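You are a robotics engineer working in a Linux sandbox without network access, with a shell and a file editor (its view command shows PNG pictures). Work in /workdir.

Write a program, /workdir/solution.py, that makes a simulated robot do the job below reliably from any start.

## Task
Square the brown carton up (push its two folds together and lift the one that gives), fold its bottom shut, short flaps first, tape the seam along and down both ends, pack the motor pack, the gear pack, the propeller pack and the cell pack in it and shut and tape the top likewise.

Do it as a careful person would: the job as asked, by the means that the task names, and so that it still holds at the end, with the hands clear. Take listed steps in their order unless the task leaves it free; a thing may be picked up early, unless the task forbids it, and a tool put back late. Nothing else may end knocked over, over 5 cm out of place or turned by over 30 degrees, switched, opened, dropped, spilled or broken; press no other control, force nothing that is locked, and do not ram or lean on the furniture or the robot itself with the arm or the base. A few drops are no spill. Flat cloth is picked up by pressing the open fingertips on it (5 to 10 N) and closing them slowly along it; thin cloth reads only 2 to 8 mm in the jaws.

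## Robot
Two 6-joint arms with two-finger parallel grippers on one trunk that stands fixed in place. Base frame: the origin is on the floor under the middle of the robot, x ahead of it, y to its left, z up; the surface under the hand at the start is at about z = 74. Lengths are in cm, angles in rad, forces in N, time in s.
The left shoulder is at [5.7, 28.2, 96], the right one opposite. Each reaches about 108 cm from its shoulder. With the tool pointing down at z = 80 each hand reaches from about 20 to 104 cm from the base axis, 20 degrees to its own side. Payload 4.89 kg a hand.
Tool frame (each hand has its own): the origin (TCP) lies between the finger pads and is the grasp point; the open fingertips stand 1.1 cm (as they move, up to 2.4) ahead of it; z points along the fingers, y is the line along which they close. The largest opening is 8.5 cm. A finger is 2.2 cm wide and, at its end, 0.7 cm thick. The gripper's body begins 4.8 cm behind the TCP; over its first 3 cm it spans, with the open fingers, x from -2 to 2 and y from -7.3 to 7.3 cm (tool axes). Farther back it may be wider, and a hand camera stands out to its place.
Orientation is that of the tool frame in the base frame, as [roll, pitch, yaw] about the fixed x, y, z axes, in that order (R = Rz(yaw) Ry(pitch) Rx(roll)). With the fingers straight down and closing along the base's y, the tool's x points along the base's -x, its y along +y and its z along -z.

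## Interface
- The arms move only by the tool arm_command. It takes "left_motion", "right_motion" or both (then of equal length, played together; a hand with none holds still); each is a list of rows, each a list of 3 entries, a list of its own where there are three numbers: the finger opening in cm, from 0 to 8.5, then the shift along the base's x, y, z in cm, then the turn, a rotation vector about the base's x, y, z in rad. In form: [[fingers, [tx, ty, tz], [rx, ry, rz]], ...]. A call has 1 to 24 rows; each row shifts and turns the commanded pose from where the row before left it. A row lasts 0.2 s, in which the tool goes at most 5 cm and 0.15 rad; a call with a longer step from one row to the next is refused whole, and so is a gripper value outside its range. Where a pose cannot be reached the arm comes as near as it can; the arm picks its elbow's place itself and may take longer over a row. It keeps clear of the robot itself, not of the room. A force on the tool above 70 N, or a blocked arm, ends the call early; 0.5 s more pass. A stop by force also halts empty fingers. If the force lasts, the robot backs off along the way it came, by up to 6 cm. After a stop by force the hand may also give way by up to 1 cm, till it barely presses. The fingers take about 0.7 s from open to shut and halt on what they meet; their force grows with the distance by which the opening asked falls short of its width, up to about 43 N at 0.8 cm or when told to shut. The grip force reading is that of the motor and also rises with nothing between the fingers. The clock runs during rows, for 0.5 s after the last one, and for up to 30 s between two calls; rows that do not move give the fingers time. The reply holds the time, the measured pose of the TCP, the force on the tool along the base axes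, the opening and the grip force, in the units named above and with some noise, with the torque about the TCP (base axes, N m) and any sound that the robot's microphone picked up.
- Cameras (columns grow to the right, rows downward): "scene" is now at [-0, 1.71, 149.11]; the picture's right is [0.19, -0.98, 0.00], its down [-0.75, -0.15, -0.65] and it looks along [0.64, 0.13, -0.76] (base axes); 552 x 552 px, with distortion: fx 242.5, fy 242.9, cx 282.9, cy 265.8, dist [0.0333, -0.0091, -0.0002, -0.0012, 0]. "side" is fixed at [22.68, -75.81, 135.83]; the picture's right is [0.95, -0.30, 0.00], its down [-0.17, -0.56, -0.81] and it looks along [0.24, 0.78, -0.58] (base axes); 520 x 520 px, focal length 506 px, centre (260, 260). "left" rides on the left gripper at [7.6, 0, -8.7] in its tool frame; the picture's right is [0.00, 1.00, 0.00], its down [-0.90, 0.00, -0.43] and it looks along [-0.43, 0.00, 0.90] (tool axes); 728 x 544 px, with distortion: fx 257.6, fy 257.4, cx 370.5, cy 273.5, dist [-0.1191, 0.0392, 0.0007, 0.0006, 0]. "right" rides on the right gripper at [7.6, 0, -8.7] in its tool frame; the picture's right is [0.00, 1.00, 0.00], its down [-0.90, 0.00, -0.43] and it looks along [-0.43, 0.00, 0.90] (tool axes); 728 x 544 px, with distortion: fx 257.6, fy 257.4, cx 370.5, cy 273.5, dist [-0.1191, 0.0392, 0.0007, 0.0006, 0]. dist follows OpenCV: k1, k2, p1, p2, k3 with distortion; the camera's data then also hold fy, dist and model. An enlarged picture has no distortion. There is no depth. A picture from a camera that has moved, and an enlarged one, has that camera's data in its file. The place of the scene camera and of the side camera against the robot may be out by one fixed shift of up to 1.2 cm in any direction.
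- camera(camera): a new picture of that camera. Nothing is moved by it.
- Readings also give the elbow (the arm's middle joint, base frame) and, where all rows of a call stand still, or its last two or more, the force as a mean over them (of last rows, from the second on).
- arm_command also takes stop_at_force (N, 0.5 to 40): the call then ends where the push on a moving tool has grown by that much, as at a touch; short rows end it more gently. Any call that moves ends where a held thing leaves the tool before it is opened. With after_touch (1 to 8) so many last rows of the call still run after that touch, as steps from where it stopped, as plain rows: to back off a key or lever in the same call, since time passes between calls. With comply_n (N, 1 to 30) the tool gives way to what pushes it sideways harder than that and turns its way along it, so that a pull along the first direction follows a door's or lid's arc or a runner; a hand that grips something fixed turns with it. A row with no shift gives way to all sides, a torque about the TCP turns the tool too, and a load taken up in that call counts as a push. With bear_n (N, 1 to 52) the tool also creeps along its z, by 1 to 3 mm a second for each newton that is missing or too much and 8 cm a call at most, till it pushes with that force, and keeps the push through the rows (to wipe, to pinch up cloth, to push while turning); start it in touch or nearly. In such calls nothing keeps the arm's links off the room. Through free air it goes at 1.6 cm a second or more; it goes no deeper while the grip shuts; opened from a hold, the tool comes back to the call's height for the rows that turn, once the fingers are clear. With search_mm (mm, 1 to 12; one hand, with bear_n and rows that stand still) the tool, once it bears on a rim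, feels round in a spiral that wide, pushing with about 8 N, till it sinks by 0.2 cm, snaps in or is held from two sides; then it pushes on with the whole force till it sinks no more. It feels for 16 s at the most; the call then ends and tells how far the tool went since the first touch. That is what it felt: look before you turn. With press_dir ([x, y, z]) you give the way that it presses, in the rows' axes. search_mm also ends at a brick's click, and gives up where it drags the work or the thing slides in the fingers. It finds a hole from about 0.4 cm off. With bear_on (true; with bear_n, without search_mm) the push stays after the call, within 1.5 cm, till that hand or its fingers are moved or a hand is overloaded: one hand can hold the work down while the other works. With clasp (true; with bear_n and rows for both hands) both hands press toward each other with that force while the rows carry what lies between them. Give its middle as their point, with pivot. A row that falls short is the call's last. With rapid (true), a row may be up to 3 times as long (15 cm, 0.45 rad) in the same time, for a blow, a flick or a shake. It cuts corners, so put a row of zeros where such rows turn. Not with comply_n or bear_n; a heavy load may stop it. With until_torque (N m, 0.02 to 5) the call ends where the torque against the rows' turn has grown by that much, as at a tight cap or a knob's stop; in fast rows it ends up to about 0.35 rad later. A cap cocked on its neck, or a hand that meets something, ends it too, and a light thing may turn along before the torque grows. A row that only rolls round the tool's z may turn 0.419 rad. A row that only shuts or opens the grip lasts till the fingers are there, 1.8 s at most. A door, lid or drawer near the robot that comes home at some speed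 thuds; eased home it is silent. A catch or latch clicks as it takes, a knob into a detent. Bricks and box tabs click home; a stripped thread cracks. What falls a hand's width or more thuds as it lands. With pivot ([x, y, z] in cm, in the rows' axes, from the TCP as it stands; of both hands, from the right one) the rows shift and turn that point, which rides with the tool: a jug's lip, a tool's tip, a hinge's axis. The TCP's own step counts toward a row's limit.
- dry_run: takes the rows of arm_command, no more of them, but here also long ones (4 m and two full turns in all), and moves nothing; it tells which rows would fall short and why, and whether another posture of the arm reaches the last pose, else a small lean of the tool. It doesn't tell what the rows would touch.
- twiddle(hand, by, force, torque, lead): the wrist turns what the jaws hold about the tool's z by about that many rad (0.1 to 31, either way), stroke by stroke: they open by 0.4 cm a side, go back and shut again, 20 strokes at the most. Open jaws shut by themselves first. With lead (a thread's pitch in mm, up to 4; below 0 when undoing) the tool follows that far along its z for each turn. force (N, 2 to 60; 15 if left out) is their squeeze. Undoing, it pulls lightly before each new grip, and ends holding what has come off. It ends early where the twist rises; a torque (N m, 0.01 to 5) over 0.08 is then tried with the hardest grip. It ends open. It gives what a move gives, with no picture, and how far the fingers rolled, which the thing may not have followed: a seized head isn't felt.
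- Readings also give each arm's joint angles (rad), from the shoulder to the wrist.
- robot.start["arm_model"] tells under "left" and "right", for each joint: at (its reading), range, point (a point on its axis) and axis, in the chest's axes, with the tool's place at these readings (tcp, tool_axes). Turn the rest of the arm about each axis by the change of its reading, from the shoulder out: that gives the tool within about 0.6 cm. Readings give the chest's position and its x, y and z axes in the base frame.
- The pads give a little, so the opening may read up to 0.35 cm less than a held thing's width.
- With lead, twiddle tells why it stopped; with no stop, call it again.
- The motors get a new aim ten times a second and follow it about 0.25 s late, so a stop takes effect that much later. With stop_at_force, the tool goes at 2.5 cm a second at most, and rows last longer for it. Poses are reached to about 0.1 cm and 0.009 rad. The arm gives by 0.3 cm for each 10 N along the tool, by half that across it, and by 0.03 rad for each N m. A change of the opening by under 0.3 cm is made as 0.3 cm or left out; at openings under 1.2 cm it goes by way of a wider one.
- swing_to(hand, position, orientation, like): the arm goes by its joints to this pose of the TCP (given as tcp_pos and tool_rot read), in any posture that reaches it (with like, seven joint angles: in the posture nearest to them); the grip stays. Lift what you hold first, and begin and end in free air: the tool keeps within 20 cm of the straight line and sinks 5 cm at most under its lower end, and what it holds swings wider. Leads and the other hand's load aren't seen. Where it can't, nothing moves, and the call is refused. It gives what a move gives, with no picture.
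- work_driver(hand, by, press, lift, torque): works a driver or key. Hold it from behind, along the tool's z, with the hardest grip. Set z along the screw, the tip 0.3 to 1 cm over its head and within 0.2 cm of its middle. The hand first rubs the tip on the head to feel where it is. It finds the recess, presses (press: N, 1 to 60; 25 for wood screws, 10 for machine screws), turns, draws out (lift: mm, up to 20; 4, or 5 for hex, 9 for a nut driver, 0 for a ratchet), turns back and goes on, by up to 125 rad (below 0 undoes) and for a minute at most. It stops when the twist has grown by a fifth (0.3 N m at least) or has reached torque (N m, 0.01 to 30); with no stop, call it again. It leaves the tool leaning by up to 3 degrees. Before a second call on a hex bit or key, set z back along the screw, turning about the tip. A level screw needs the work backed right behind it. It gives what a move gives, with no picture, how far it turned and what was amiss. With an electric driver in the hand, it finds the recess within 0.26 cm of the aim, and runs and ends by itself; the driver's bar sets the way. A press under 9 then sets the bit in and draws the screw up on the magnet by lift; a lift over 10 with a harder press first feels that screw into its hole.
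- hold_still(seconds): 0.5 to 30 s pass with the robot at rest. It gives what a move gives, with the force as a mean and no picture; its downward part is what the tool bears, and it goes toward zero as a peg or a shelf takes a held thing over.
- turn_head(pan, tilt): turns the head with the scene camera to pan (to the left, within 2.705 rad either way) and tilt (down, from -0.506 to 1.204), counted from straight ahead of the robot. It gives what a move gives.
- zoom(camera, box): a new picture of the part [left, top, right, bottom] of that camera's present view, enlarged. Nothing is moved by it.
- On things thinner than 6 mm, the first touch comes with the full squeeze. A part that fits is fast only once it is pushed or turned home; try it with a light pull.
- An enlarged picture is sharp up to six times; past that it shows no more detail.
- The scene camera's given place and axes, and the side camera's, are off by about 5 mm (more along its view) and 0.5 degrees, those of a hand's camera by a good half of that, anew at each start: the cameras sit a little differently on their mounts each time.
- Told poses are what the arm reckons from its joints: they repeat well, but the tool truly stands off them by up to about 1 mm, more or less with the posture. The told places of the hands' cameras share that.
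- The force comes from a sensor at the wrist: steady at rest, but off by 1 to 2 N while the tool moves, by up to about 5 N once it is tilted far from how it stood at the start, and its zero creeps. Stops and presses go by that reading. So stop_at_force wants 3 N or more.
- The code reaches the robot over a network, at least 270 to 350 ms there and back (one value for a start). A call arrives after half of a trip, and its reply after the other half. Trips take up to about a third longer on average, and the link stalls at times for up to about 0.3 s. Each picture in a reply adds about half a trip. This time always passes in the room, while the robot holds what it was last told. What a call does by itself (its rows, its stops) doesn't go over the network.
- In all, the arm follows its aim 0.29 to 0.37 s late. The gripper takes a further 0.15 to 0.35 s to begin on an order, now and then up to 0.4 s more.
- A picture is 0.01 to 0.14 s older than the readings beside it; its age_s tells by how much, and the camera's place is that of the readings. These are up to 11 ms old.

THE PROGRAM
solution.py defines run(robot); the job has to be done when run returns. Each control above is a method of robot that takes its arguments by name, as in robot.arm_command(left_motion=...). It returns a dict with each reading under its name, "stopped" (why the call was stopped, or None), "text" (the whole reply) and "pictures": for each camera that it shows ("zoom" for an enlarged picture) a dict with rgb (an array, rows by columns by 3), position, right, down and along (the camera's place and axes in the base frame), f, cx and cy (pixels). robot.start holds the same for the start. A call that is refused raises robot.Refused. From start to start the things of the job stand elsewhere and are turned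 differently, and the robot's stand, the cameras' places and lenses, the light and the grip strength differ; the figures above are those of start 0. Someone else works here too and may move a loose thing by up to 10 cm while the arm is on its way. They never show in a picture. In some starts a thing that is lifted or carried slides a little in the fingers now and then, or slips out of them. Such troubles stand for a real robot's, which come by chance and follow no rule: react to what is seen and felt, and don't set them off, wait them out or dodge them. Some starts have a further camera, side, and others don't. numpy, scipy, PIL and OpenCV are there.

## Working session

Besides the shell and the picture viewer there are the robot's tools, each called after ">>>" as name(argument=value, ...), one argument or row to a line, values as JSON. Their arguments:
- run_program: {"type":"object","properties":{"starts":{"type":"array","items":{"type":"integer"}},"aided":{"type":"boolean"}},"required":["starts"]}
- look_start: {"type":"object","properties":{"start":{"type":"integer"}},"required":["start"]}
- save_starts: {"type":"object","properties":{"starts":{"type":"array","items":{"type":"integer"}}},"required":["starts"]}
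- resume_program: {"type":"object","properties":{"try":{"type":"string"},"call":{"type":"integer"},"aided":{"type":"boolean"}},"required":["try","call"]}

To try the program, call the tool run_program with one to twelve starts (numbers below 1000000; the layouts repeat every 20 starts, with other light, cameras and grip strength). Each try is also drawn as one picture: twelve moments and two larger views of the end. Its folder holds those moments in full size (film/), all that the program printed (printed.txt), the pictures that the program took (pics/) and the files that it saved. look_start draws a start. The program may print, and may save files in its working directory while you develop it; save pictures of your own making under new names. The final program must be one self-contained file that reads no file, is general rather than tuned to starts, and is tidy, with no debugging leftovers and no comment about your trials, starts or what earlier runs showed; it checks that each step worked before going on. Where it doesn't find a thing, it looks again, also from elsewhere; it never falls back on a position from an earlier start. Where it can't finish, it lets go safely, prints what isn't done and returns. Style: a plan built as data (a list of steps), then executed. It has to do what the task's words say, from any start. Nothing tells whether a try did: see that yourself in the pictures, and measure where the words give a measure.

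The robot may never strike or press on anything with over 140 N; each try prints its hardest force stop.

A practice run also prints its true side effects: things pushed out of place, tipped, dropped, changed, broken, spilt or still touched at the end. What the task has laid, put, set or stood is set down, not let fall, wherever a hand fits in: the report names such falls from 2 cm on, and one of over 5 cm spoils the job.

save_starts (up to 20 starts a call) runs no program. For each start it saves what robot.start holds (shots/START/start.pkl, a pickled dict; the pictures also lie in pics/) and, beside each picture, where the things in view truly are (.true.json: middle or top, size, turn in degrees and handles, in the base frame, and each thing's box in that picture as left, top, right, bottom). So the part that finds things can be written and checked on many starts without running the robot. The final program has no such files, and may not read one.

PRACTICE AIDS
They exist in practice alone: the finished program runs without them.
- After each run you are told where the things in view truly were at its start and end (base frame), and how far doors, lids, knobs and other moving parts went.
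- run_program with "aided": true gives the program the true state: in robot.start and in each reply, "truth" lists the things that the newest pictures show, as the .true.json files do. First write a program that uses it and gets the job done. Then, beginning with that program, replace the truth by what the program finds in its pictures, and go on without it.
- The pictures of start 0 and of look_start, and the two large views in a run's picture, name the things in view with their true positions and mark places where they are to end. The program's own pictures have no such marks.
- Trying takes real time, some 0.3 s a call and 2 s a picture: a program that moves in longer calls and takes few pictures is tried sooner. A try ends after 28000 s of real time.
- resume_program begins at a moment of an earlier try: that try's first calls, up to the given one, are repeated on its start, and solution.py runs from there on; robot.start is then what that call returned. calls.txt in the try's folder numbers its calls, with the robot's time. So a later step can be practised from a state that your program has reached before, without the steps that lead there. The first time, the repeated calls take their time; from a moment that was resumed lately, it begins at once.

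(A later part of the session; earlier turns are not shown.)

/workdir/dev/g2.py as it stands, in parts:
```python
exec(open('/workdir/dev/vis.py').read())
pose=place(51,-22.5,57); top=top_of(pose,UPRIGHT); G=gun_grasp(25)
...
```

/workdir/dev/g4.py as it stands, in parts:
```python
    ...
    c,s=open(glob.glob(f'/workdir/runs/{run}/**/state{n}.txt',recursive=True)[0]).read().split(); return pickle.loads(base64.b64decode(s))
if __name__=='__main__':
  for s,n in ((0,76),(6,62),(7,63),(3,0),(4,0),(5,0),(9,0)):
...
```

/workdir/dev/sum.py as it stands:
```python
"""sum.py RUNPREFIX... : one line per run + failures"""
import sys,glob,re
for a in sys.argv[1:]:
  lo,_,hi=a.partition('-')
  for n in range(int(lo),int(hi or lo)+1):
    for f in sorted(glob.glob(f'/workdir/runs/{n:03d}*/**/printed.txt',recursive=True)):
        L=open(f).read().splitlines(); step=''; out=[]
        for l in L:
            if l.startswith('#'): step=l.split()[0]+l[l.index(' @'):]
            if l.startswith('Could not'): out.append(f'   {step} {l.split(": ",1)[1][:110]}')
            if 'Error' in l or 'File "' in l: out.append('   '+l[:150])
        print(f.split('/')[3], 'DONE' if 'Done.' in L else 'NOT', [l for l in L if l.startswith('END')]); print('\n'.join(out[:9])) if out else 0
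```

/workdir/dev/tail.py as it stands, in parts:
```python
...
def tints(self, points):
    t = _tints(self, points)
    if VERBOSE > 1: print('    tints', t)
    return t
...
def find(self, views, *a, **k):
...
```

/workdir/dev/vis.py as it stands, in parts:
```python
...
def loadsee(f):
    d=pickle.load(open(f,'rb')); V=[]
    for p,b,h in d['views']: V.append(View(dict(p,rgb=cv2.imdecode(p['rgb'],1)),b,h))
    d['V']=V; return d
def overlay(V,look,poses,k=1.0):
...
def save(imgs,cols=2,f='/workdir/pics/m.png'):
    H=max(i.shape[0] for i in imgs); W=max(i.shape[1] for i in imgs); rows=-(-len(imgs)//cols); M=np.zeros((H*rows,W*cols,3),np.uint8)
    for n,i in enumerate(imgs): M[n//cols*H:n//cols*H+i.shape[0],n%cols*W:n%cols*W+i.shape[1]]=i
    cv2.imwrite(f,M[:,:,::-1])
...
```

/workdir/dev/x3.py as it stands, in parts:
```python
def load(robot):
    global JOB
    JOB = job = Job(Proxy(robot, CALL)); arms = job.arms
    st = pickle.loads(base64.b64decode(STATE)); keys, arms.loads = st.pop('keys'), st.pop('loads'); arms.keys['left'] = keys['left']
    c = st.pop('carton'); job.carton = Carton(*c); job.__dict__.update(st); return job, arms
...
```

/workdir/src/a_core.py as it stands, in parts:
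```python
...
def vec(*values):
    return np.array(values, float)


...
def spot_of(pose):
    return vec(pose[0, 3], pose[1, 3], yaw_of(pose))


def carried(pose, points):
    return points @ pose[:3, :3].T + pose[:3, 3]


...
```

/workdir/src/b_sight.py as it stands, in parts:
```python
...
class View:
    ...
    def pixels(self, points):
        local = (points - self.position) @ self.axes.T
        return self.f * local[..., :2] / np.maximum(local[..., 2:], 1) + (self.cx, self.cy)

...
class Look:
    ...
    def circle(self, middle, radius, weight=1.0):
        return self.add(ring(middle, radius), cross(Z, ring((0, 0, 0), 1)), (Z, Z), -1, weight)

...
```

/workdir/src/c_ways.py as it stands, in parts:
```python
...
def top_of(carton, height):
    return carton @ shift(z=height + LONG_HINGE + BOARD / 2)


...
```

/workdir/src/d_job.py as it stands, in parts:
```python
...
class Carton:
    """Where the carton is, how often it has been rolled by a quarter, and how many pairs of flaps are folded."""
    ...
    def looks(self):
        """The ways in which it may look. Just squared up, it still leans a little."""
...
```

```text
truly, at the start (base frame, cm): brown carton middle [50.1, -10.4, 74.2], turned -66.0 degrees; motor pack middle [54.6, 15.0, 75.9], turned 159.0 degrees; brown carton inside top [46.5, -12.0, 81.8], turned -66.0 degrees; gear pack middle [57.9, 23.4, 75.7], turned 159.0 degrees; propeller pack middle [43.4, 19.4, 75.6], turned 159.0 degrees; cell pack middle [46.7, 27.8, 76.0], turned 159.0 degrees; packing tray middle [50.6, 21.4, 74.7], turned 69.0 degrees; brown carton back top flap middle [63.8, -20.7, 75.1], turned to 0.0 degrees (shut 90.0, open 0.0); brown carton back wall middle [56.2, -24.1, 75.1], turned to 178.0 degrees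 (shut 90.0, open 0.0); brown carton front top flap middle [57.8, -7.0, 74.2], turned to 0.0 degrees (shut 90.0, open 0.0); brown carton left top flap middle [56.2, -4.4, 74.8], turned to 0.0 degrees (shut 90.0, open 0.0); brown carton left wall middle [48.9, -7.6, 74.8], turned to 2.0 degrees (shut 90.0, open 0.0); brown carton back bottom flap middle [48.5, -27.5, 75.1], turned to 0.0 degrees (shut 90.0, open 0.0); brown carton front bottom flap middle [42.4, -13.8, 74.2], turned to 0.0 degrees (shut 90.0, open 0.0); brown carton left bottom flap middle [41.6, -10.9, 74.8], turned to 0.0 degrees (shut 90.0, open 0.0); carton leaflet middle [88.5, -1.4, 87.3], turned -100.0 degrees
truly, at the end (base frame, cm): brown carton middle [59.6, -21.3, 78.7], turned -120.0 degrees; motor pack middle [55.3, -14.1, 76.2], turned -123.0 degrees; brown carton inside top [53.0, -17.4, 74.8], turned -120.0 degrees; gear pack middle [50.5, -22.0, 76.0], turned 57.0 degrees; propeller pack middle [55.5, -14.1, 78.9], turned -122.0 degrees; cell pack middle [50.3, -22.1, 78.9], turned 57.0 degrees
truly, parts that move: brown carton back top flap turns from 90 (shut) to 0 (open) degrees: 0 at the start, 0 to 90.2 on the way, 90.2 at the end; brown carton back wall turns from 90 (shut) to 0 (open) degrees: 178 at the start, 45 to 178 on the way, 92.3 at the end; brown carton front top flap turns from 90 (shut) to 0 (open) degrees: 0 at the start, -14.4 to 90.3 on the way, 90.2 at the end; brown carton left top flap turns from 90 (shut) to 0 (open) degrees: 0 at the start, 0 to 92 on the way, 89.9 at the end; brown carton left wall turns from 90 (shut) to 0 (open) degrees: 2 at the start, 2 to 135 on the way, 87.7 at the end; brown carton back bottom flap turns from 90 (shut) to 0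 (open) degrees: 0 at the start, -13 to 90.3 on the way, 90 at the end; brown carton front bottom flap turns from 90 (shut) to 0 (open) degrees: 0 at the start, 0 to 90.3 on the way, 90 at the end; brown carton left bottom flap turns from 90 (shut) to 0 (open) degrees: 0 at the start, 0 to 90 on the way, 89.7 at the end
R[-5.1 -1.2 -0.8]w2.20 [-11.88  -5.8   35.  ] heard: snap, rip
  303 679s move:1051 r7 l[-0.6 0.8 13.1] R[-0.2 -0.9 -3.1]w2.20 [-15.88   4.    55.  ] heard: snap
  305 snap F[ 0.15 -7.46  4.7 ] B[-0.52  7.92  4.7 ] L[10.57  0.28  4.7 ] R[-10.8    0.15   4.7 ] dyaw 0.4 bbf=90 btf=90 bw=92 fbf=90 ftf=90 ltf=90 lw=88 rbf=90 rtf=90 rw=88
#27 put the tape gun back after the top @305 681s
  307 grasp slide 0.0 turn 1.2 fit 0.69 err [-0.0 0.0 -0.0]
  309 692s lay_gun_down:1465 r4 l[0.4 0.3 1.8] R[0.0 0.7 -1.3]w2.20 STOP row 4 (right hand): the force on the tool changed
  312 see_thing tape gun [50.8 -47.2 0.5] fit 0.46 err [0.7 0.9 -3.5]
#28 check the top's tape @312 695s
  315 carton 3,4 moved [0.1 -0.1 -0.0] fit 0.32 err [0.3 -0.4 -0.4] bbf=90 btf=90 bw=92 ftf=90 lbf=90 ltf=90 lw=88 rbf=90 rtf=90 rw=88
  317 carton 3,4 moved [-0.5 0.4 -2.3] fit 0.35 err [-0.3 0.2 -2.7] bbf=90 btf=90 bw=92 ftf=90 lbf=90 ltf=90 lw=88 rbf=90 rtf=90 rw=88
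#29 take the hands clear @317 710s
Done.
END @318 717s

start 17: the program ran to its end; ended at 782 s after 357 calls; force stops 0; side effects: none; picture: runs/058_start17/film.png
truly, at the start (base frame, cm): brown carton middle [50.5, -20.0, 74.2], turned -90.0 degrees; motor pack middle [67.3, 20.5, 75.9], turned -78.0 degrees; brown carton inside top [46.5, -20.0, 81.8], turned -90.0 degrees; gear pack middle [58.5, 18.6, 75.7], turned -78.0 degrees; propeller pack middle [69.9, 8.8, 75.6], turned -78.0 degrees; cell pack middle [61.1, 6.9, 76.0], turned -78.0 degrees; packing tray middle [64.2, 13.7, 74.7], turned -168.0 degrees; brown carton back top flap middle [58.9, -35.0, 75.1], turned to 0.0 degrees (shut 90.0, open 0.0); carton leaflet middle [80.5, -27.5, 87.3], turned -90.0 degrees; brown carton back wall middle [50.5, -35.0, 75.1], turned to 178.0 degrees (shut 90.0, open 0.0); brown carton front top flap middle [58.9, -20.0, 74.2], turned to 0.0 degrees (shut 90.0, open 0.0); brown carton back bottom flap middle [42.1, -35.0, 75.1], turned to 0.0 degrees (shut 90.0, open 0.0); brown carton left top flap middle [58.5, -17.0, 74.8], turned to 0.0 degrees (shut 90.0, open 0.0); brown carton left wall middle [50.5, -17.0, 74.8], turned to 2.0 degrees (shut 90.0, open 0.0); blue tape gun middle [55.6, -59.4, 76.9], turned 0.0 degrees; brown carton front bottom flap middle [42.1, -20.0, 74.2], turned to 0.0 degrees (shut 90.0, open 0.0)
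truly, at the end (base frame, cm): brown carton middle [56.4, -27.3, 78.7], turned -126.0 degrees; motor pack middle [52.3, -19.4, 76.2], turned -125.0 degrees; brown carton inside top [50.1, -22.8, 74.8], turned -126.0 degrees; gear pack middle [47.1, -26.9, 76.0], turned -125.0 degrees; propeller pack middle [52.4, -19.2, 78.9], turned 55.0 degrees; cell pack middle [47.1, -27.0, 78.9], turned -125.0 degrees; brown carton right top flap middle [45.8, -28.5, 82.9], turned to 90.0 degrees (shut 90.0, open 0.0); brown carton right wall middle [43.7, -31.7, 78.7], turned to 87.5 degrees (shut 90.0, open 0.0)
truly, parts that move: brown carton back top flap turns from 90 (shut) to 0 (open) degrees: 0 at the start, 0 to 90.3 on the way, 90.3 at the end; brown carton back wall turns from 90 (shut) to 0 (open) degrees: 178 at the start, 45 to 178 on the way, 92.5 at the end; brown carton front top flap turns from 90 (shut) to 0 (open) degrees: 0 at the start, -16.2 to 90.3 on the way, 90.3 at the end; brown carton back bottom flap turns from 90 (shut) to 0 (open) degrees: 0 at the start, -14.3 to 90.3 on the way, 90 at the end; brown carton left top flap turns from 90 (shut) to 0 (open) degrees: 0 at the start, 0 to 90.7 on the way, 89.9 at the end; brown carton left wall turns from 90 (shut) to 0 (open) degrees: 2 at the start, 2 to 135 on the way, 87.5 at the end; brown carton front bottom flap turns from 90 (shut) to 0 (open) degrees: 0 at the start, 0 to 90.3 on the way, 90 at the end; brown carton left bottom flap turns from 90 (shut) to 0 (open) degrees: 0 at the start, 0 to 90.1 on the way, 89.7 at the end
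1 r2 l[1.0 4.2 14.4] R[-6.4 1.9 0.1]w2.21 [-11.58  -4.27  35.  ] heard: rip
  339 737s move:1051 r2 l[0.4 4.5 14.6] R[-6.0 1.9 -0.1]w2.21 [-11.57  -5.8   35.  ] heard: snap, rip
  341 741s move:1051 r7 l[-0.2 3.7 14.1] R[-0.6 1.8 -3.4]w2.21 [-15.57   4.    55.  ] heard: snap
  343 snap F[ 0.59 -7.77  4.7 ] B[-0.36  7.65  4.7 ] L[10.86  0.2   4.7 ] R[-10.56  -0.26   4.7 ] dyaw 0.9 bbf=90 btf=90 bw=92 fbf=90 ftf=90 ltf=90 lw=88 rbf=90 rtf=90 rw=88
#27 put the tape gun back after the top @343 743s
  345 grasp slide 0.0 turn 1.2 fit 0.50 err [-0.0 -0.1 0.3]
  350 see_thing tape gun [45.6 -62.9 6.1] fit 0.44 err [0.8 0.9 -3.1]
#28 check the top's tape @350 758s
  353 carton 3,4 moved [0.2 0.2 0.8] fit 0.44 err [0.1 0.3 -0.1] bbf=90 btf=90 bw=92 fbf=90 ftf=90 lbf=90 ltf=90 lw=88 rbf=90 rtf=90 rw=88
  355 carton 3,4 moved [0.2 -0.1 1.5] fit 0.29 err [0.0 -0.1 0.6] bbf=90 btf=90 bw=92 fbf=90 ftf=90 lbf=90 ltf=90 lw=88 rbf=90 rtf=90 rw=88
#29 take the hands clear @355 774s
Done.
END @357 782s

start 18: the program ran to its end; ended at 714 s after 318 calls; force stops 0; side effects: none; picture: runs/058_start18/film.png
truly, at the start (base frame, cm): brown carton middle [45.6, -17.7, 74.2], turned -88.0 degrees; motor pack middle [50.7, 3.8, 75.9], turned 170.0 degrees; brown carton inside top [41.6, -17.9, 81.8], turned -88.0 degrees; gear pack middle [52.3, 12.7, 75.7], turned 170.0 degrees; propeller pack middle [38.9, 5.9, 75.6], turned 170.0 degrees; cell pack middle [40.4, 14.7, 76.0], turned 170.0 degrees; carton leaflet middle [71.9, -24.2, 87.3], turned -89.0 degrees; packing tray middle [45.6, 9.3, 74.7], turned 80.0 degrees; brown carton back top flap middle [54.5, -32.4, 75.1], turned to 0.0 degrees (shut 90.0, open 0.0); brown carton right top flap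 middle [54.2, -35.4, 74.4], turned to -0.0 degrees (shut 90.0, open 0.0); brown carton back wall middle [46.1, -32.7, 75.1], turned to 178.0 degrees (shut 90.0, open 0.0); brown carton right wall middle [46.2, -35.8, 74.4], turned to 2.0 degrees (shut 90.0, open 0.0); brown carton right bottom flap middle [38.2, -36.0, 74.4], turned to -0.0 degrees (shut 90.0, open 0.0); brown carton back bottom flap middle [37.7, -33.0, 75.1], turned to 0.0 degrees (shut 90.0, open 0.0); brown carton front top flap middle [53.9, -17.4, 74.2], turned to 0.0 degrees (shut 90.0, open 0.0); blue tape gun middle [55.0, -67.4, 76.9], turned -6.0 degrees
truly, at the end (base frame, cm): brown carton middle [51.5, -26.0, 78.7], turned -117.0 degrees; motor pack middle [46.8, -18.6, 76.2], turned -120.0 degrees; brown carton inside top [44.7, -22.5, 74.8], turned -117.0 degrees; gear pack middle [42.2, -26.4, 76.0], turned 60.0 degrees; propeller pack middle [46.9, -18.5, 78.9], turned -121.0 degrees; cell pack middle [42.2, -26.5, 78.9], turned 60.0 degrees; brown carton right top flap middle [41.3, -28.8, 82.9], turned to 89.9 degrees (shut 90.0, open 0.0); brown carton right wall middle [39.7, -32.3, 78.7], turned to 87.6 degrees (shut 90.0, open 0.0); brown carton front top flap middle [48.1, -24.2, 83.3], turned to 90.2 degrees (shut 90.0, open 0.0)
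truly, parts that move: brown carton back top flap turns from 90 (shut) to 0 (open) degrees: 0 at the start, 0 to 90.2 on the way, 90.2 at the end; brown carton right top flap turns from 90 (shut) to 0 (open) degrees: -0 at the start, -0 to 96.4 on the way, 89.9 at the end; brown carton back wall turns from 90 (shut) to 0 (open) degrees: 178 at the start, 45 to 178 on the way, 92.4 at the end; brown carton right wall turns from 90 (shut) to 0 (open) degrees: 2 at the start, 2 to 135 on the way, 87.6 at the end; brown carton right bottom flap turns from 90 (shut) to 0 (open) degrees: -0 at the start, -0 to 96.9 on the way, 89.7 at the end; brown carton back bottom flap turns from 90 (shut) to 0 (open) degrees: 0 at the start, -13.5 to 90.3 on the way, 90 at the end; brown carton front top flap turns from 90 (shut) to 0 (open) degrees: 0 at the start, -13.8 to 90.3 on the way, 90.2 at the end; brown carton left wall turns from 90 (shut) to 0 (open) degrees: 2 at the start, 2 to 135 on the way, 87.6 at the end
9 1.8 -1.3]w2.21 [-11.96  -5.8   35.  ] heard: snap, rip
  302 673s move:1051 r7 l[1.0 -0.2 12.6] R[-0.7 1.8 -4.3]w2.21 [-15.96   4.    55.  ] heard: snap
  303 674s tape:1511 r5 L[0.8 -0.9 -1.3]w5.95 r[-0.6 1.6 -4.2] STOP row 3 (left hand): the held thing left the tool; 
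  305 snap F[ 0.2  -7.54  4.7 ] B[-0.53  7.78  4.7 ] L[10.54  0.29  4.7 ] R[-10.88  -0.05   4.7 ] dyaw 0.8 bbf=90 btf=90 bw=92 fbf=90 ftf=90 ltf=90 lw=88 rbf=90 rtf=90 rw=88
#27 put the tape gun back after the top @305 676s
  307 grasp slide 0.0 turn 0.2 fit 0.61 err [0.0 0.0 -0.0]
  312 see_thing tape gun [44.7 -69.6 -0.6] fit 0.47 err [0.8 0.8 -3.4]
#28 check the top's tape @312 692s
  315 carton 3,4 moved [0.0 -0.1 -0.5] fit 0.44 err [0.2 -0.3 -1.3] bbf=90 btf=90 bw=92 fbf=90 ftf=90 lbf=90 ltf=90 lw=88 rbf=90 rtf=90 rw=88
  317 carton 3,4 moved [-0.1 0.1 0.3] fit 0.26 err [0.0 0.0 -0.6] bbf=90 btf=90 bw=92 fbf=90 ftf=90 lbf=90 ltf=90 lw=88 rbf=90 rtf=90 rw=88
#29 take the hands clear @317 708s
Done.
END @318 714s

start 19: the program ran to its end; ended at 646 s after 309 calls; force stops 1, the hardest at 92 N; side effects: none; picture: runs/058_start19/film.png
truly, at the start (base frame, cm): brown carton middle [53.2, -9.6, 74.2], turned -72.0 degrees; motor pack middle [59.4, 26.5, 75.9], turned -117.0 degrees; brown carton inside top [49.4, -10.8, 81.8], turned -72.0 degrees; gear pack middle [51.4, 30.6, 75.7], turned -117.0 degrees; propeller pack middle [53.9, 15.8, 75.6], turned -117.0 degrees; cell pack middle [45.9, 19.9, 76.0], turned -117.0 degrees; brown carton back top flap middle [65.7, -21.4, 75.1], turned to 0.0 degrees (shut 90.0, open 0.0); brown carton back wall middle [57.7, -23.9, 75.1], turned to 178.0 degrees (shut 90.0, open 0.0); packing tray middle [52.7, 23.2, 74.7], turned 153.0 degrees; brown carton front top flap middle [61.2, -7.1, 74.2], turned to 0.0 degrees (shut 90.0, open 0.0); brown carton left top flap middle [59.9, -4.3, 74.8], turned to 0.0 degrees (shut 90.0, open 0.0); brown carton left wall middle [52.3, -6.8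, 74.8], turned to 2.0 degrees (shut 90.0, open 0.0); brown carton back bottom flap middle [49.7, -26.4, 75.1], turned to 0.0 degrees (shut 90.0, open 0.0); brown carton front bottom flap middle [45.2, -12.2, 74.2], turned to 0.0 degrees (shut 90.0, open 0.0); brown carton left bottom flap middle [44.7, -9.2, 74.8], turned to 0.0 degrees (shut 90.0, open 0.0); carton leaflet middle [84.2, -2.6, 87.3], turned -94.0 degrees
truly, at the end (base frame, cm): brown carton middle [37.0, -16.8, 86.1], turned -92.0 degrees; motor pack middle [59.4, 26.5, 75.9], turned -117.0 degrees; brown carton inside top [44.7, -17.0, 90.1], turned -92.0 degrees; gear pack middle [51.4, 30.6, 75.7], turned -117.0 degrees; propeller pack middle [53.9, 15.8, 75.6], turned -117.0 degrees; cell pack middle [45.9, 19.9, 76.0], turned -117.0 degrees; brown carton back bottom flap middle [49.3, -17.8, 93.0], turned to 52.5 degrees (shut 90.0, open 0.0); brown carton front bottom flap middle [40.1, -16.9, 93.0], turned to 52.6 degrees (shut 90.0, open 0.0); brown carton right bottom flap middle [44.6, -24.2, 90.4], turned to 88.7 degrees (shut 90.0, open 0.0); brown carton left bottom flap middle [44.8, -10.5, 90.4], turned to 88.7 degrees (shut 90.0, open 0.0); brown carton right wall middle [44.3, -28.0, 86.1], turned to 87.5 degrees (shut 90.0, open 0.0); brown carton back wall middle [52.4, -18.0, 86.1], turned to 92.5 degrees (shut 90.0, open 0.0); brown carton left wall middle [45.1, -6.7, 86.1], turned to 87.5 degrees (shut 90.0, open 0.0); brown carton right top flap middle [44.3, -28.0, 78.2], turned to -0.0 degrees (shut 90.0, open 0.0); brown carton back top flap middle [52.3, -17.9, 77.8], turned to 0.8 degrees (shut 90.0, open 0.0); brown carton front top flap middle [37.1, -16.8, 77.8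], turned to 1.1 degrees (shut 90.0, open 0.0)
truly, parts that move: brown carton back top flap turns from 90 (shut) to 0 (open) degrees: 0 at the start, -0.4 to 7.8 on the way, 0.8 at the end; brown carton back wall turns from 90 (shut) to 0 (open) degrees: 178 at the start, 45 to 178 on the way, 92.5 at the end; brown carton front top flap turns from 90 (shut) to 0 (open) degrees: 0 at the start, -0.5 to 1.8 on the way, 1.1 at the end; brown carton left top flap turns from 90 (shut) to 0 (open) degrees: 0 at the start, 0 to 0 on the way, 0 at the end; brown carton left wall turns from 90 (shut) to 0 (open) degrees: 2 at the start, 2 to 135 on the way, 87.5 at the end; brown carton back bottom flap turns from 90 (shut) to 0 (open) degrees: 0 at the start, -13.1 to 90.3 on the way, 52.5 at the end; brown carton front bottom flap turns from 90 (shut) to 0 (open) degrees: 0 at the start, 0 to 90.1 on the way, 52.6 at the end; brown carton left bottom flap turns from 90 (shut) to 0 (open) degrees: 0 at the start, 0 to 92.5 on the way, 88.7 at the end
.6 fit 0.86 err [0.0 -0.0 -0.0]
#10 tape the bottom @287 608s
  290 grasp slide 0.0 turn 0.2 fit 0.79 err [-0.1 0.1 0.0]
  305 snap F[-10.97   2.5   12.1 ] B[ 4.36  2.97 12.1 ] L[-4.05 13.37 12.1 ] R[-2.66 -7.9  12.1 ] dyaw -86.1 bbf=80 bw=92 fbf=88 lbf=90 lw=88 rbf=90 rw=88
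Could not tape the bottom: the roller found nothing firm to bear on.
  306 639s withdraw:1576 r7 l[-1.4 0.4 4.1] R[1.1 1.5 -3.4]w0.00 STOP row 7 (right hand): the held thing left the tool; heard: thud
Not done: tape the bottom; put the tape gun back after the bottom; check the bottom's tape; take the carton to where it can be turned; lay it on its side; stand it upright; set it down to pack; find the packs; pack the motor pack; pack the gear pack; pack the propeller pack; pack the cell pack; fold the top's short flaps; fold the top's long flaps; see where the top's seam lies; take the tape gun for the top; tape the top; put the tape gun back after the top; check the top's tape; take the hands clear.
END @309 645s
```

```bash
cd /workdir && python3 dev/sum.py 58
```

```text
058_start0 NOT ['END @399 881s']
   #28 @308 714s the tape is missing on the right end.
   #27 @375 842s what the right hand held has slipped out.
   #27 @379 851s the right hand fell short of its way.
   #27 @386 866s the right hand fell short of its way.
   #27 @391 872s the right hand fell short of its way.
058_start10 DONE ['END @360 796s']
   #26 @258 607s the tape did not stick to the flaps.
058_start11 NOT ['END @84 228s']
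   #4 @32 88s the carton is not to be seen as it should be.
   #4 @45 122s the carton is not to be seen as it should be.
   #4 @57 157s the carton is not to be seen as it should be.
   #4 @69 190s the carton is not to be seen as it should be.
058_start12 DONE ['END @314 756s']
058_start13 DONE ['END @330 775s']
   #18 @184 430s what the left hand held has slipped out.
058_start14 NOT ['END @405 789s']
   #12 @129 280s the tape is missing on the left seam.
   #10 @147 316s the right hand fell short of its way.
   #12 @238 490s the tape is missing on the left seam.
   #12 @317 631s the tape is missing on the left seam.
   #12 @395 770s the tape is missing on the left seam.
058_start15 DONE ['END @332 767s']
   #19 @188 449s the fingers met something on their way to the gear pack.
058_start16 DONE ['END @318 717s']
058_start17 DONE ['END @357 782s']
   #26 @257 597s the tape did not stick to the flaps.
058_start18 DONE ['END @318 714s']
058_start19 NOT ['END @309 645s']
   #9 @72 181s the right hand fell short of its way.
   #10 @92 234s the tape did not take hold on the carton's end.
   #9 @147 330s the right hand fell short of its way.
   #10 @167 385s the roller found nothing firm to bear on.
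   #8 @186 417s a move was stopped in row 14 (right hand): the force on the tool passed its limit at 92 N (the readings are fr
   #10 @213 479s the roller found nothing firm to bear on.
   #10 @287 608s the roller found nothing firm to bear on.
058_start7 NOT ['END @662 1413s']
   #12 @128 290s the tape is missing on the right end.
   #19 @267 596s the fingers met something on their way to the gear pack.
   #27 @396 877s what the right hand held has slipped out.
   #28 @421 934s the tape is missing on the right end.
   #28 @497 1084s the tape is missing on the right end.
   #28 @574 1235s the tape is missing on the right end.
   #28 @650 1386s the tape is missing on the right end.
```

```bash
cd /workdir && cat > dev/i3.py <<'EOF'
exec(open('/workdir/dev/vis.py').read())
def tapeviews(run):
    out=[]
    for f in sorted(glob.glob(f'/workdir/runs/{run}/see*.pkl')):
        d=pickle.load(open(f,'rb'))
        if d['who']=='carton' and d['args']==(3,8,0.8,0.15): out.append(f)
    return out
def show(f,k=1.0):
    d=loadsee(f); pose,turns,folds=d['carton']; c=Carton(pose,turns,folds); v=d['V'][0]
    top=top_of(c.find([v],*d['args'])[0],c.height); end=1 if carried(np.linalg.inv(top),v.position)[0]>0 else -1
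    img=(v.rgb*255).astype(np.uint8); o=''
    for part, points in (("seam", [(end * x, 0, 0) for x in (0, 3, 6, 9)]), ("end", [(end * 10.7, 0, -z) for z in (2, 3, 4)])):
        P=[carried(top, np.array(points) + Y * y) for y in (-5, -0.8, 0.8, 5)]
        left,*lane,right=(v.tints(p) for p in P); o+=f' {part} '+str((np.array(lane)-(left+right)/2).ravel().round(2))
        for u,w in v.pixels(np.vstack(P)): cv2.circle(img,(int(u),int(w)),2,(0,0,255),-1)
    u,w=v.pixels(carried(top,vec(end*5,0,0))).astype(int); u=np.clip(u,170,558); w=np.clip(w,170,374)
    print(f.split('/')[3],f[-7:-4],end,o); return img[w-170:w+170,u-170:u+170]
if __name__=='__main__':
    ims=[]
    for run,sel in (('058_start0',(1,3)),('058_start7',(1,3,5,7)),('058_start14',(0,1)),('058_start12',(0,1,2,3))):
        F=tapeviews(run); ims+=[show(F[i]) for i in sel]
    save(ims,4)
EOF
python3 dev/i3.py
```

```text
058_start0 138 -1  seam [0.23 0.22 0.22 0.25 0.24 0.22 0.2  0.22] end [0.16 0.18 0.2  0.09 0.12 0.12]
058_start0 313 -1  seam [0.22 0.19 0.19 0.23 0.22 0.14 0.14 0.21] end [0.   0.03 0.08 0.19 0.19 0.2 ]
058_start7 133 -1  seam [0.24 0.22 0.23 0.27 0.28 0.24 0.23 0.28] end [0.29 0.28 0.27 0.02 0.02 0.07]
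058_start7 213 -1  seam [0.2  0.19 0.21 0.25 0.27 0.23 0.22 0.28] end [0.28 0.27 0.27 0.06 0.03 0.06]
058_start7 426 -1  seam [0.23 0.2  0.2  0.25 0.26 0.21 0.19 0.25] end [-0.03 -0.03  0.02  0.24  0.23  0.24]
058_start7 502 -1  seam [0.21 0.19 0.2  0.24 0.26 0.2  0.19 0.25] end [-0.02 -0.02  0.03  0.25  0.25  0.25]
058_start14 132 1  seam [ 0.09  0.14  0.22  0.3  -0.01  0.05  0.14  0.28] end [0.29 0.28 0.27 0.29 0.28 0.28]
058_start14 241 1  seam [ 0.12  0.16  0.23  0.3  -0.02  0.03  0.15  0.26] end [0.28 0.27 0.28 0.29 0.28 0.28]
058_start12 131 1  seam [0.18 0.23 0.29 0.34 0.09 0.16 0.27 0.34] end [0.25 0.24 0.23 0.25 0.24 0.24]
058_start12 133 -1  seam [0.24 0.25 0.23 0.25 0.28 0.24 0.22 0.2 ] end [0.2  0.22 0.2  0.22 0.21 0.2 ]
058_start12 311 1  seam [0.21 0.23 0.28 0.33 0.15 0.15 0.26 0.32] end [0.23 0.23 0.23 0.22 0.22 0.23]
058_start12 313 -1  seam [0.24 0.17 0.2  0.24 0.3  0.24 0.21 0.21] end [0.2  0.21 0.2  0.23 0.21 0.2 ]
```

View /workdir/pics/m.png

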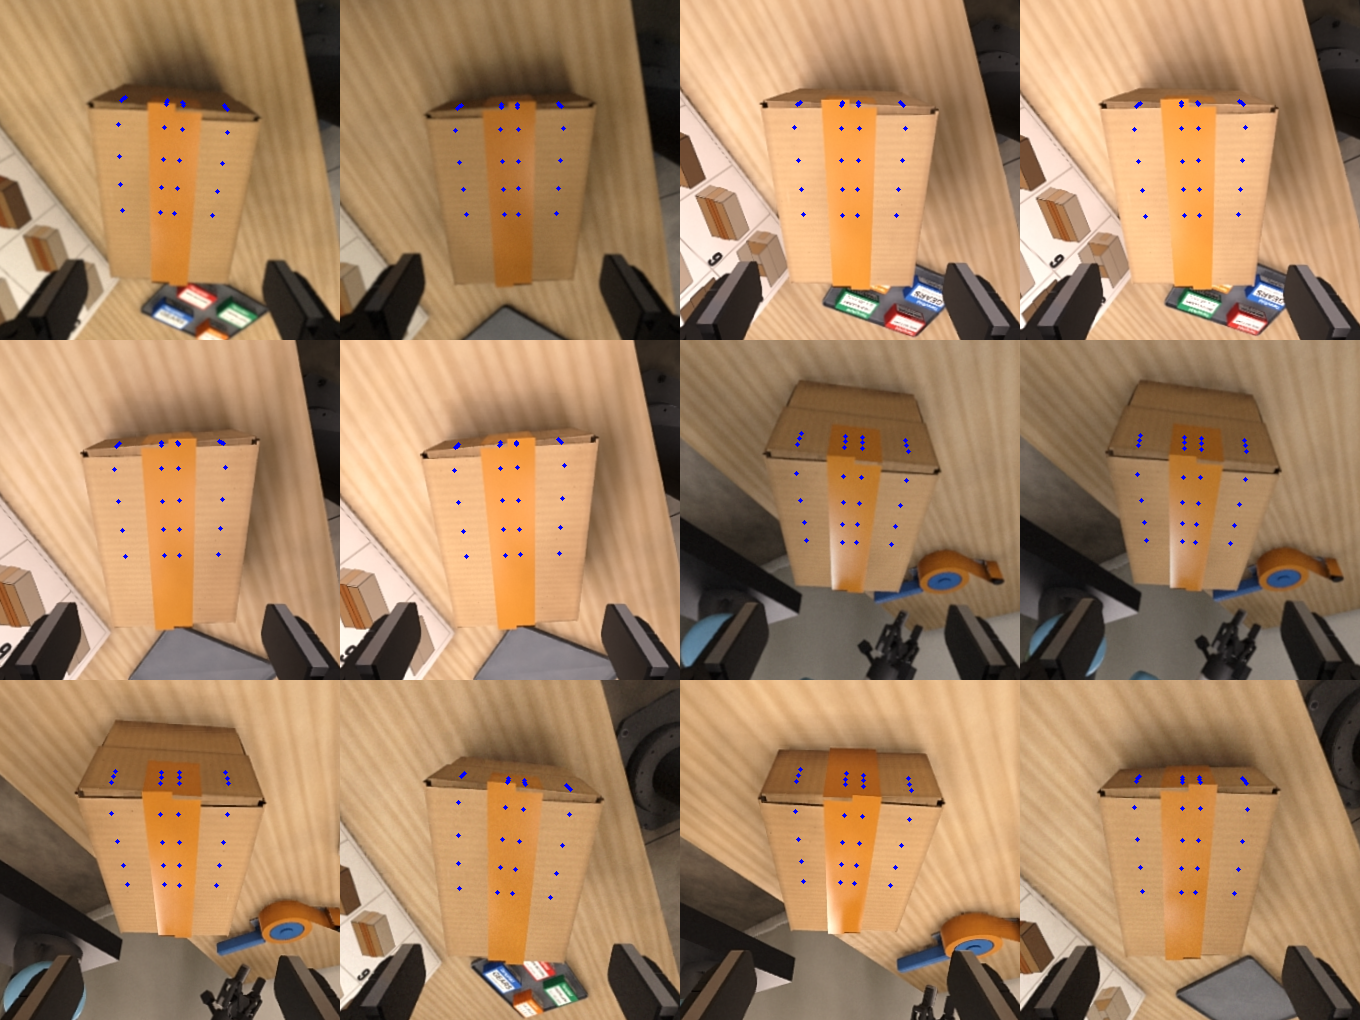

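```bash
cd /workdir && p(){ awk -v a="$2" -v n="$3" 'index($0,a){f=1} f&&n-->0' runs/058_start$1/printed.txt | cut -c1-190; echo; }; p 10 "#26" 12; p 17 "#26" 12; p 11 "#2 " 14; p 19 "#8 " 24; p 14 "@147" 8
```

```text
#26 tape the top @258 607s
  261 grasp slide 0.0 turn 1.2 fit 0.63 err [-0.1 0.1 -0.1]
  267 625s move:1051 r1 l[0.6 -1.1 12.6] R[5.5 1.0 -3.4]w2.21 [11.01 -5.8  95.  ] heard: rip
  268 626s move:1051 r3 l[0.3 -0.9 12.6] R[4.8 1.9 -4.2]w2.21 [10.97 -4.07 95.  ] heard: rip, snap, rip
  269 628s move:1051 r3 l[0.4 -0.7 12.6] R[5.4 1.7 -4.6]w2.21 [10.9  -2.33 95.  ] heard: rip
  270 629s move:1051 r3 l[0.7 -0.6 12.6] R[5.7 1.6 -4.0]w2.21 [10.86 -0.6  95.  ] heard: rip
  272 632s move:1051 r3 l[1.0 -0.3 12.6] R[7.5 2.0 0.1]w2.21 [10.   1.1 90. ] heard: rip
  281 snap F[ 0.03 -7.6   4.7 ] B[-0.6   7.74  4.7 ] R[-10.99   0.07   4.7 ] dyaw -0.2 bbf=90 btf=90 bw=92 fbf=90 ftf=90 lbf=90 ltf=90 rbf=90 rtf=90 rw=88
Could not tape the top: the tape did not stick to the flaps.
  282 645s withdraw:1576 r7 l[0.5 -1.2 10.1] R[0.7 1.3 -4.2]w2.21 heard: snap
#24 see where the top's seam lies @282 645s
  285 grasp slide 0.6 turn 2.1 fit 0.58 err [-0.0 0.1 0.2]

#26 tape the top @257 597s
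  260 grasp slide -0.0 turn 1.0 fit 0.67 err [0.0 0.0 0.1]
  266 613s move:1051 r1 l[-0.9 -0.1 11.7] R[5.0 3.2 -2.2]w2.21 [10.83 -5.8  95.  ] heard: rip
  268 616s move:1051 r3 l[-0.8 -0.3 12.0] R[5.5 3.6 -2.9]w2.21 [10.61 -4.07 95.  ] heard: rip
  269 617s move:1051 r3 l[-0.8 0.2 11.5] R[5.8 3.6 -3.4]w2.24 [10.56 -2.33 95.  ] heard: snap, rip
  270 619s move:1051 r3 l[-0.5 -0.3 11.6] R[6.2 3.9 -3.3]w2.24 [10.52 -0.6  95.  ] heard: rip
  271 620s move:1051 r3 l[-0.5 -0.1 11.9] R[2.9 3.6 -2.1]w2.24 [10.52  1.2  93.  ] heard: rip
  280 snap F[-0.73 -7.5   4.7 ] B[-1.07  7.78  4.7 ] R[-11.58   0.29   4.7 ] dyaw -1.3 bbf=90 btf=90 bw=92 fbf=90 ftf=90 ltf=90 rbf=90 rtf=90 rw=88
Could not tape the top: the tape did not stick to the flaps.
  281 633s withdraw:1576 r7 l[-3.6 0.7 8.0] R[0.3 3.5 -2.7]w2.21 heard: snap
#24 see where the top's seam lies @281 633s
  284 grasp slide 0.8 turn 5.9 fit 0.48 err [0.1 0.0 0.2]

#2 make room round the flat carton @6 8s
  search room_to_square [14. 33. -8. 33. 19.] room 0.6 at 18
  10 carton None,0 moved [-0.5 0.2 -0.0] fit 0.34 err [0.0 -0.1 0.6] bw=178
#3 square the carton up @16 45s
  19 carton None,0 moved [-0.8 3.3 0.8] fit 0.42 err [-0.0 3.9 -0.2] bw=178
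  22 carton None,0 moved [0.0 0.2 0.0] fit 0.42 err [-0.0 4.0 -0.2] bw=178
  28 76s square_up:raise r5 L[-1.0 1.5 -2.2]w6.05 R[-1.8 -0.8 -0.5]w7.56 STOP row 5 (right hand): the held thing left the tool;
#4 turn it bottom up @32 88s
  36 carton 0,0 moved [-1.0 -4.2 -6.8] fit 0.40 err [0.2 -0.0 1.0] bw=99 lw=81 rw=81
  40 carton 0,0 moved [-0.8 -4.3 -8.8] fit 0.19 err [0.4 -0.1 -1.0] bw=99 lw=81 rw=81
  42 snap F[-0.09 -4.38  0.2 ] B[-2.29 -4.05 15.4 ] L[ 9.39 -5.61  7.8 ] R[-11.77  -2.72   7.8 ] dyaw -7.8 bw=99 lw=81 rw=81
Could not turn it bottom up: the carton is not to be seen as it should be.
#4 turn it bottom up @45 122s
  49 carton 0,0 moved [-1.0 -4.3 -6.6] fit 0.41 err [0.2 -0.1 1.2] bw=99 lw=81 rw=81

#8 see where the bottom's seam lies @66 175s
  68 carton 1,2 moved [-0.3 -0.3 5.0] fit 0.28 err [-0.5 0.6 6.5] bbf=90 btf=7 bw=93 fbf=89 lbf=90 lw=87 rbf=90
  70 carton 1,2 moved [3.5 16.4 -58.6] fit 0.31 err [2.9 17.4 -57.1] bbf=90 btf=7 bw=93 fbf=90 lbf=90 lw=87 rbf=90 rw=87
  72 snap F[ 6.75 -7.41 12.1 ] B[ 19.38 -16.25  12.1 ] L[18.79 -2.86 12.1 ] R[  7.35 -20.9   12.1 ] dyaw 57.1 bbf=90 btf=7 bw=93 fbf=90 lbf=90 lw=87 rbf=90 rw=87
#9 take the tape gun for the bottom @72 181s
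  search legs_for [ 44.   0. -18.] room -7.1 at 10
  75 snap F[ 6.75 -7.41 12.1 ] B[ 19.38 -16.25  12.1 ] L[18.79 -2.86 12.1 ] R[  7.35 -20.9   12.1 ] dyaw 57.1 bbf=90 btf=7 bw=93 fbf=90 lbf=90 lw=87 rbf=90 rw=87
Could not take the tape gun for the bottom: the right hand fell short of its way.
#8 see where the bottom's seam lies @77 197s
  79 carton 1,2 moved [-7.5 -3.3 -6.8] fit 0.25 err [-4.0 21.9 -63.9] bbf=90 bw=93 fbf=90 lbf=90 lw=87 rbf=90 rw=87
  82 carton 1,2 moved [8.5 -6.1 20.2] fit 0.38 err [2.4 7.0 -36.9] bbf=90 btf=7 bw=93 fbf=90 lbf=90 lw=87 rbf=90 rw=87
  83 snap F[-2.11 -0.64 12.1 ] B[  6.7 -13.3  12.1] L[10.76 -0.53 12.1 ] R[ -6.2  -13.51  12.1 ] dyaw 36.9 bbf=90 btf=7 bw=93 fbf=90 lbf=90 lw=87 rbf=90 rw=87
#9 take the tape gun for the bottom @83 209s
  search legs_for [  8.   0. -17.] room -7.5 at 10
  86 see_thing tape gun [41.5 -47.2 -14.7] fit 0.49 err [0.4 -0.0 0.7]
  search legs_for [  8.   0. -17.] room -7.5 at 10
  90 grasp slide 0.4 turn -1.4 fit 0.89 err [0.0 0.0 -0.1]
#10 tape the bottom @92 234s
  95 grasp slide 0.1 turn 2.3 fit 0.92 err [-0.0 0.0 -0.0]
  133 snap F[-2.97 -0.68 12.1 ] B[  6.28 -12.95  12.1 ] L[ 9.96 -0.06 12.1 ] R[ -6.55 -13.61  12.1 ] dyaw 38.9 bbf=90 bw=93 fbf=90 lbf=90 lw=87 rbf=90 rw=87
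Could not tape the bottom: the tape did not take hold on the carton's end.
#8 see where the bottom's seam lies @134 300s
  137 grasp slide 0.5 turn 15.9 fit 0.64 err [-0.1 0.0 0.3]
  143 carton 1,2 moved [2.8 -5.0 -18.8] fit 0.27 err [2.0 0.7 -57.8] bbf=90 bw=93 fbf=90 lbf=90 lw=87 rbf=90 rw=87

#10 tape the bottom @147 316s
  156 grasp slide -0.4 turn -5.7 fit 0.83 err [0.1 0.0 0.0]
  163 snap F[ 0.24  7.76 12.1 ] B[-0.22 -7.56 12.1 ] L[10.72  0.18 12.1 ] R[-10.7    0.02  12.1 ] dyaw 0.1 bbf=90 bw=92 fbf=90 lbf=90 lw=88 rbf=90 rw=88
Could not tape the bottom: the right hand fell short of its way.
#8 see where the bottom's seam lies @164 348s
  167 grasp slide -0.0 turn 16.2 fit 0.03 err [-1.3 -0.0 -1.0]
  169 364s lay_gun_down:1465 r4 l[-1.0 0.2 3.0] R[0.1 -0.3 -1.2]w2.18 STOP row 4 (right hand): the force on the tool changed
  173 carton 1,2 moved [0.2 0.2 0.3] fit 0.38 err [0.4 -0.3 1.2] bbf=90 bw=92 fbf=90 lbf=90 lw=88 rbf=90 rw=88
```

```bash
cd /workdir && cat > dev/i2.py <<'EOF'
exec(open('/workdir/dev/vis.py').read())
ims=[]
for a in sys.argv[1:]:
    run,n=a.split(':'); d=loadsee(f'/workdir/runs/{run}/see{int(n):03d}.pkl'); c=Carton(*d['carton'])
    p,fit=c.find(d['V'],*d['args']); print(a,fit,spot_of(np.linalg.inv(d['true'])@p)); ims+=[cv2.resize(i,None,fx=0.75,fy=0.75,interpolation=cv2.INTER_AREA) for i in overlay(d['V'],c.looks()[len(c.looks())//2],[p,d['true']])]
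save(ims,3)
EOF
python3 dev/i2.py 058_start11:19 058_start11:40 058_start19:68 058_start19:70
```

```text
058_start11:19 0.3591640752392731 [-0.02  0.61 -0.84]
058_start11:40 0.18895497283408652 [ 0.38 -0.09 -1.03]
058_start19:68 0.27511489862245875 [-0.49  0.57  6.54]
058_start19:70 0.31378947272388696 [  2.99  17.47 -57.48]
```

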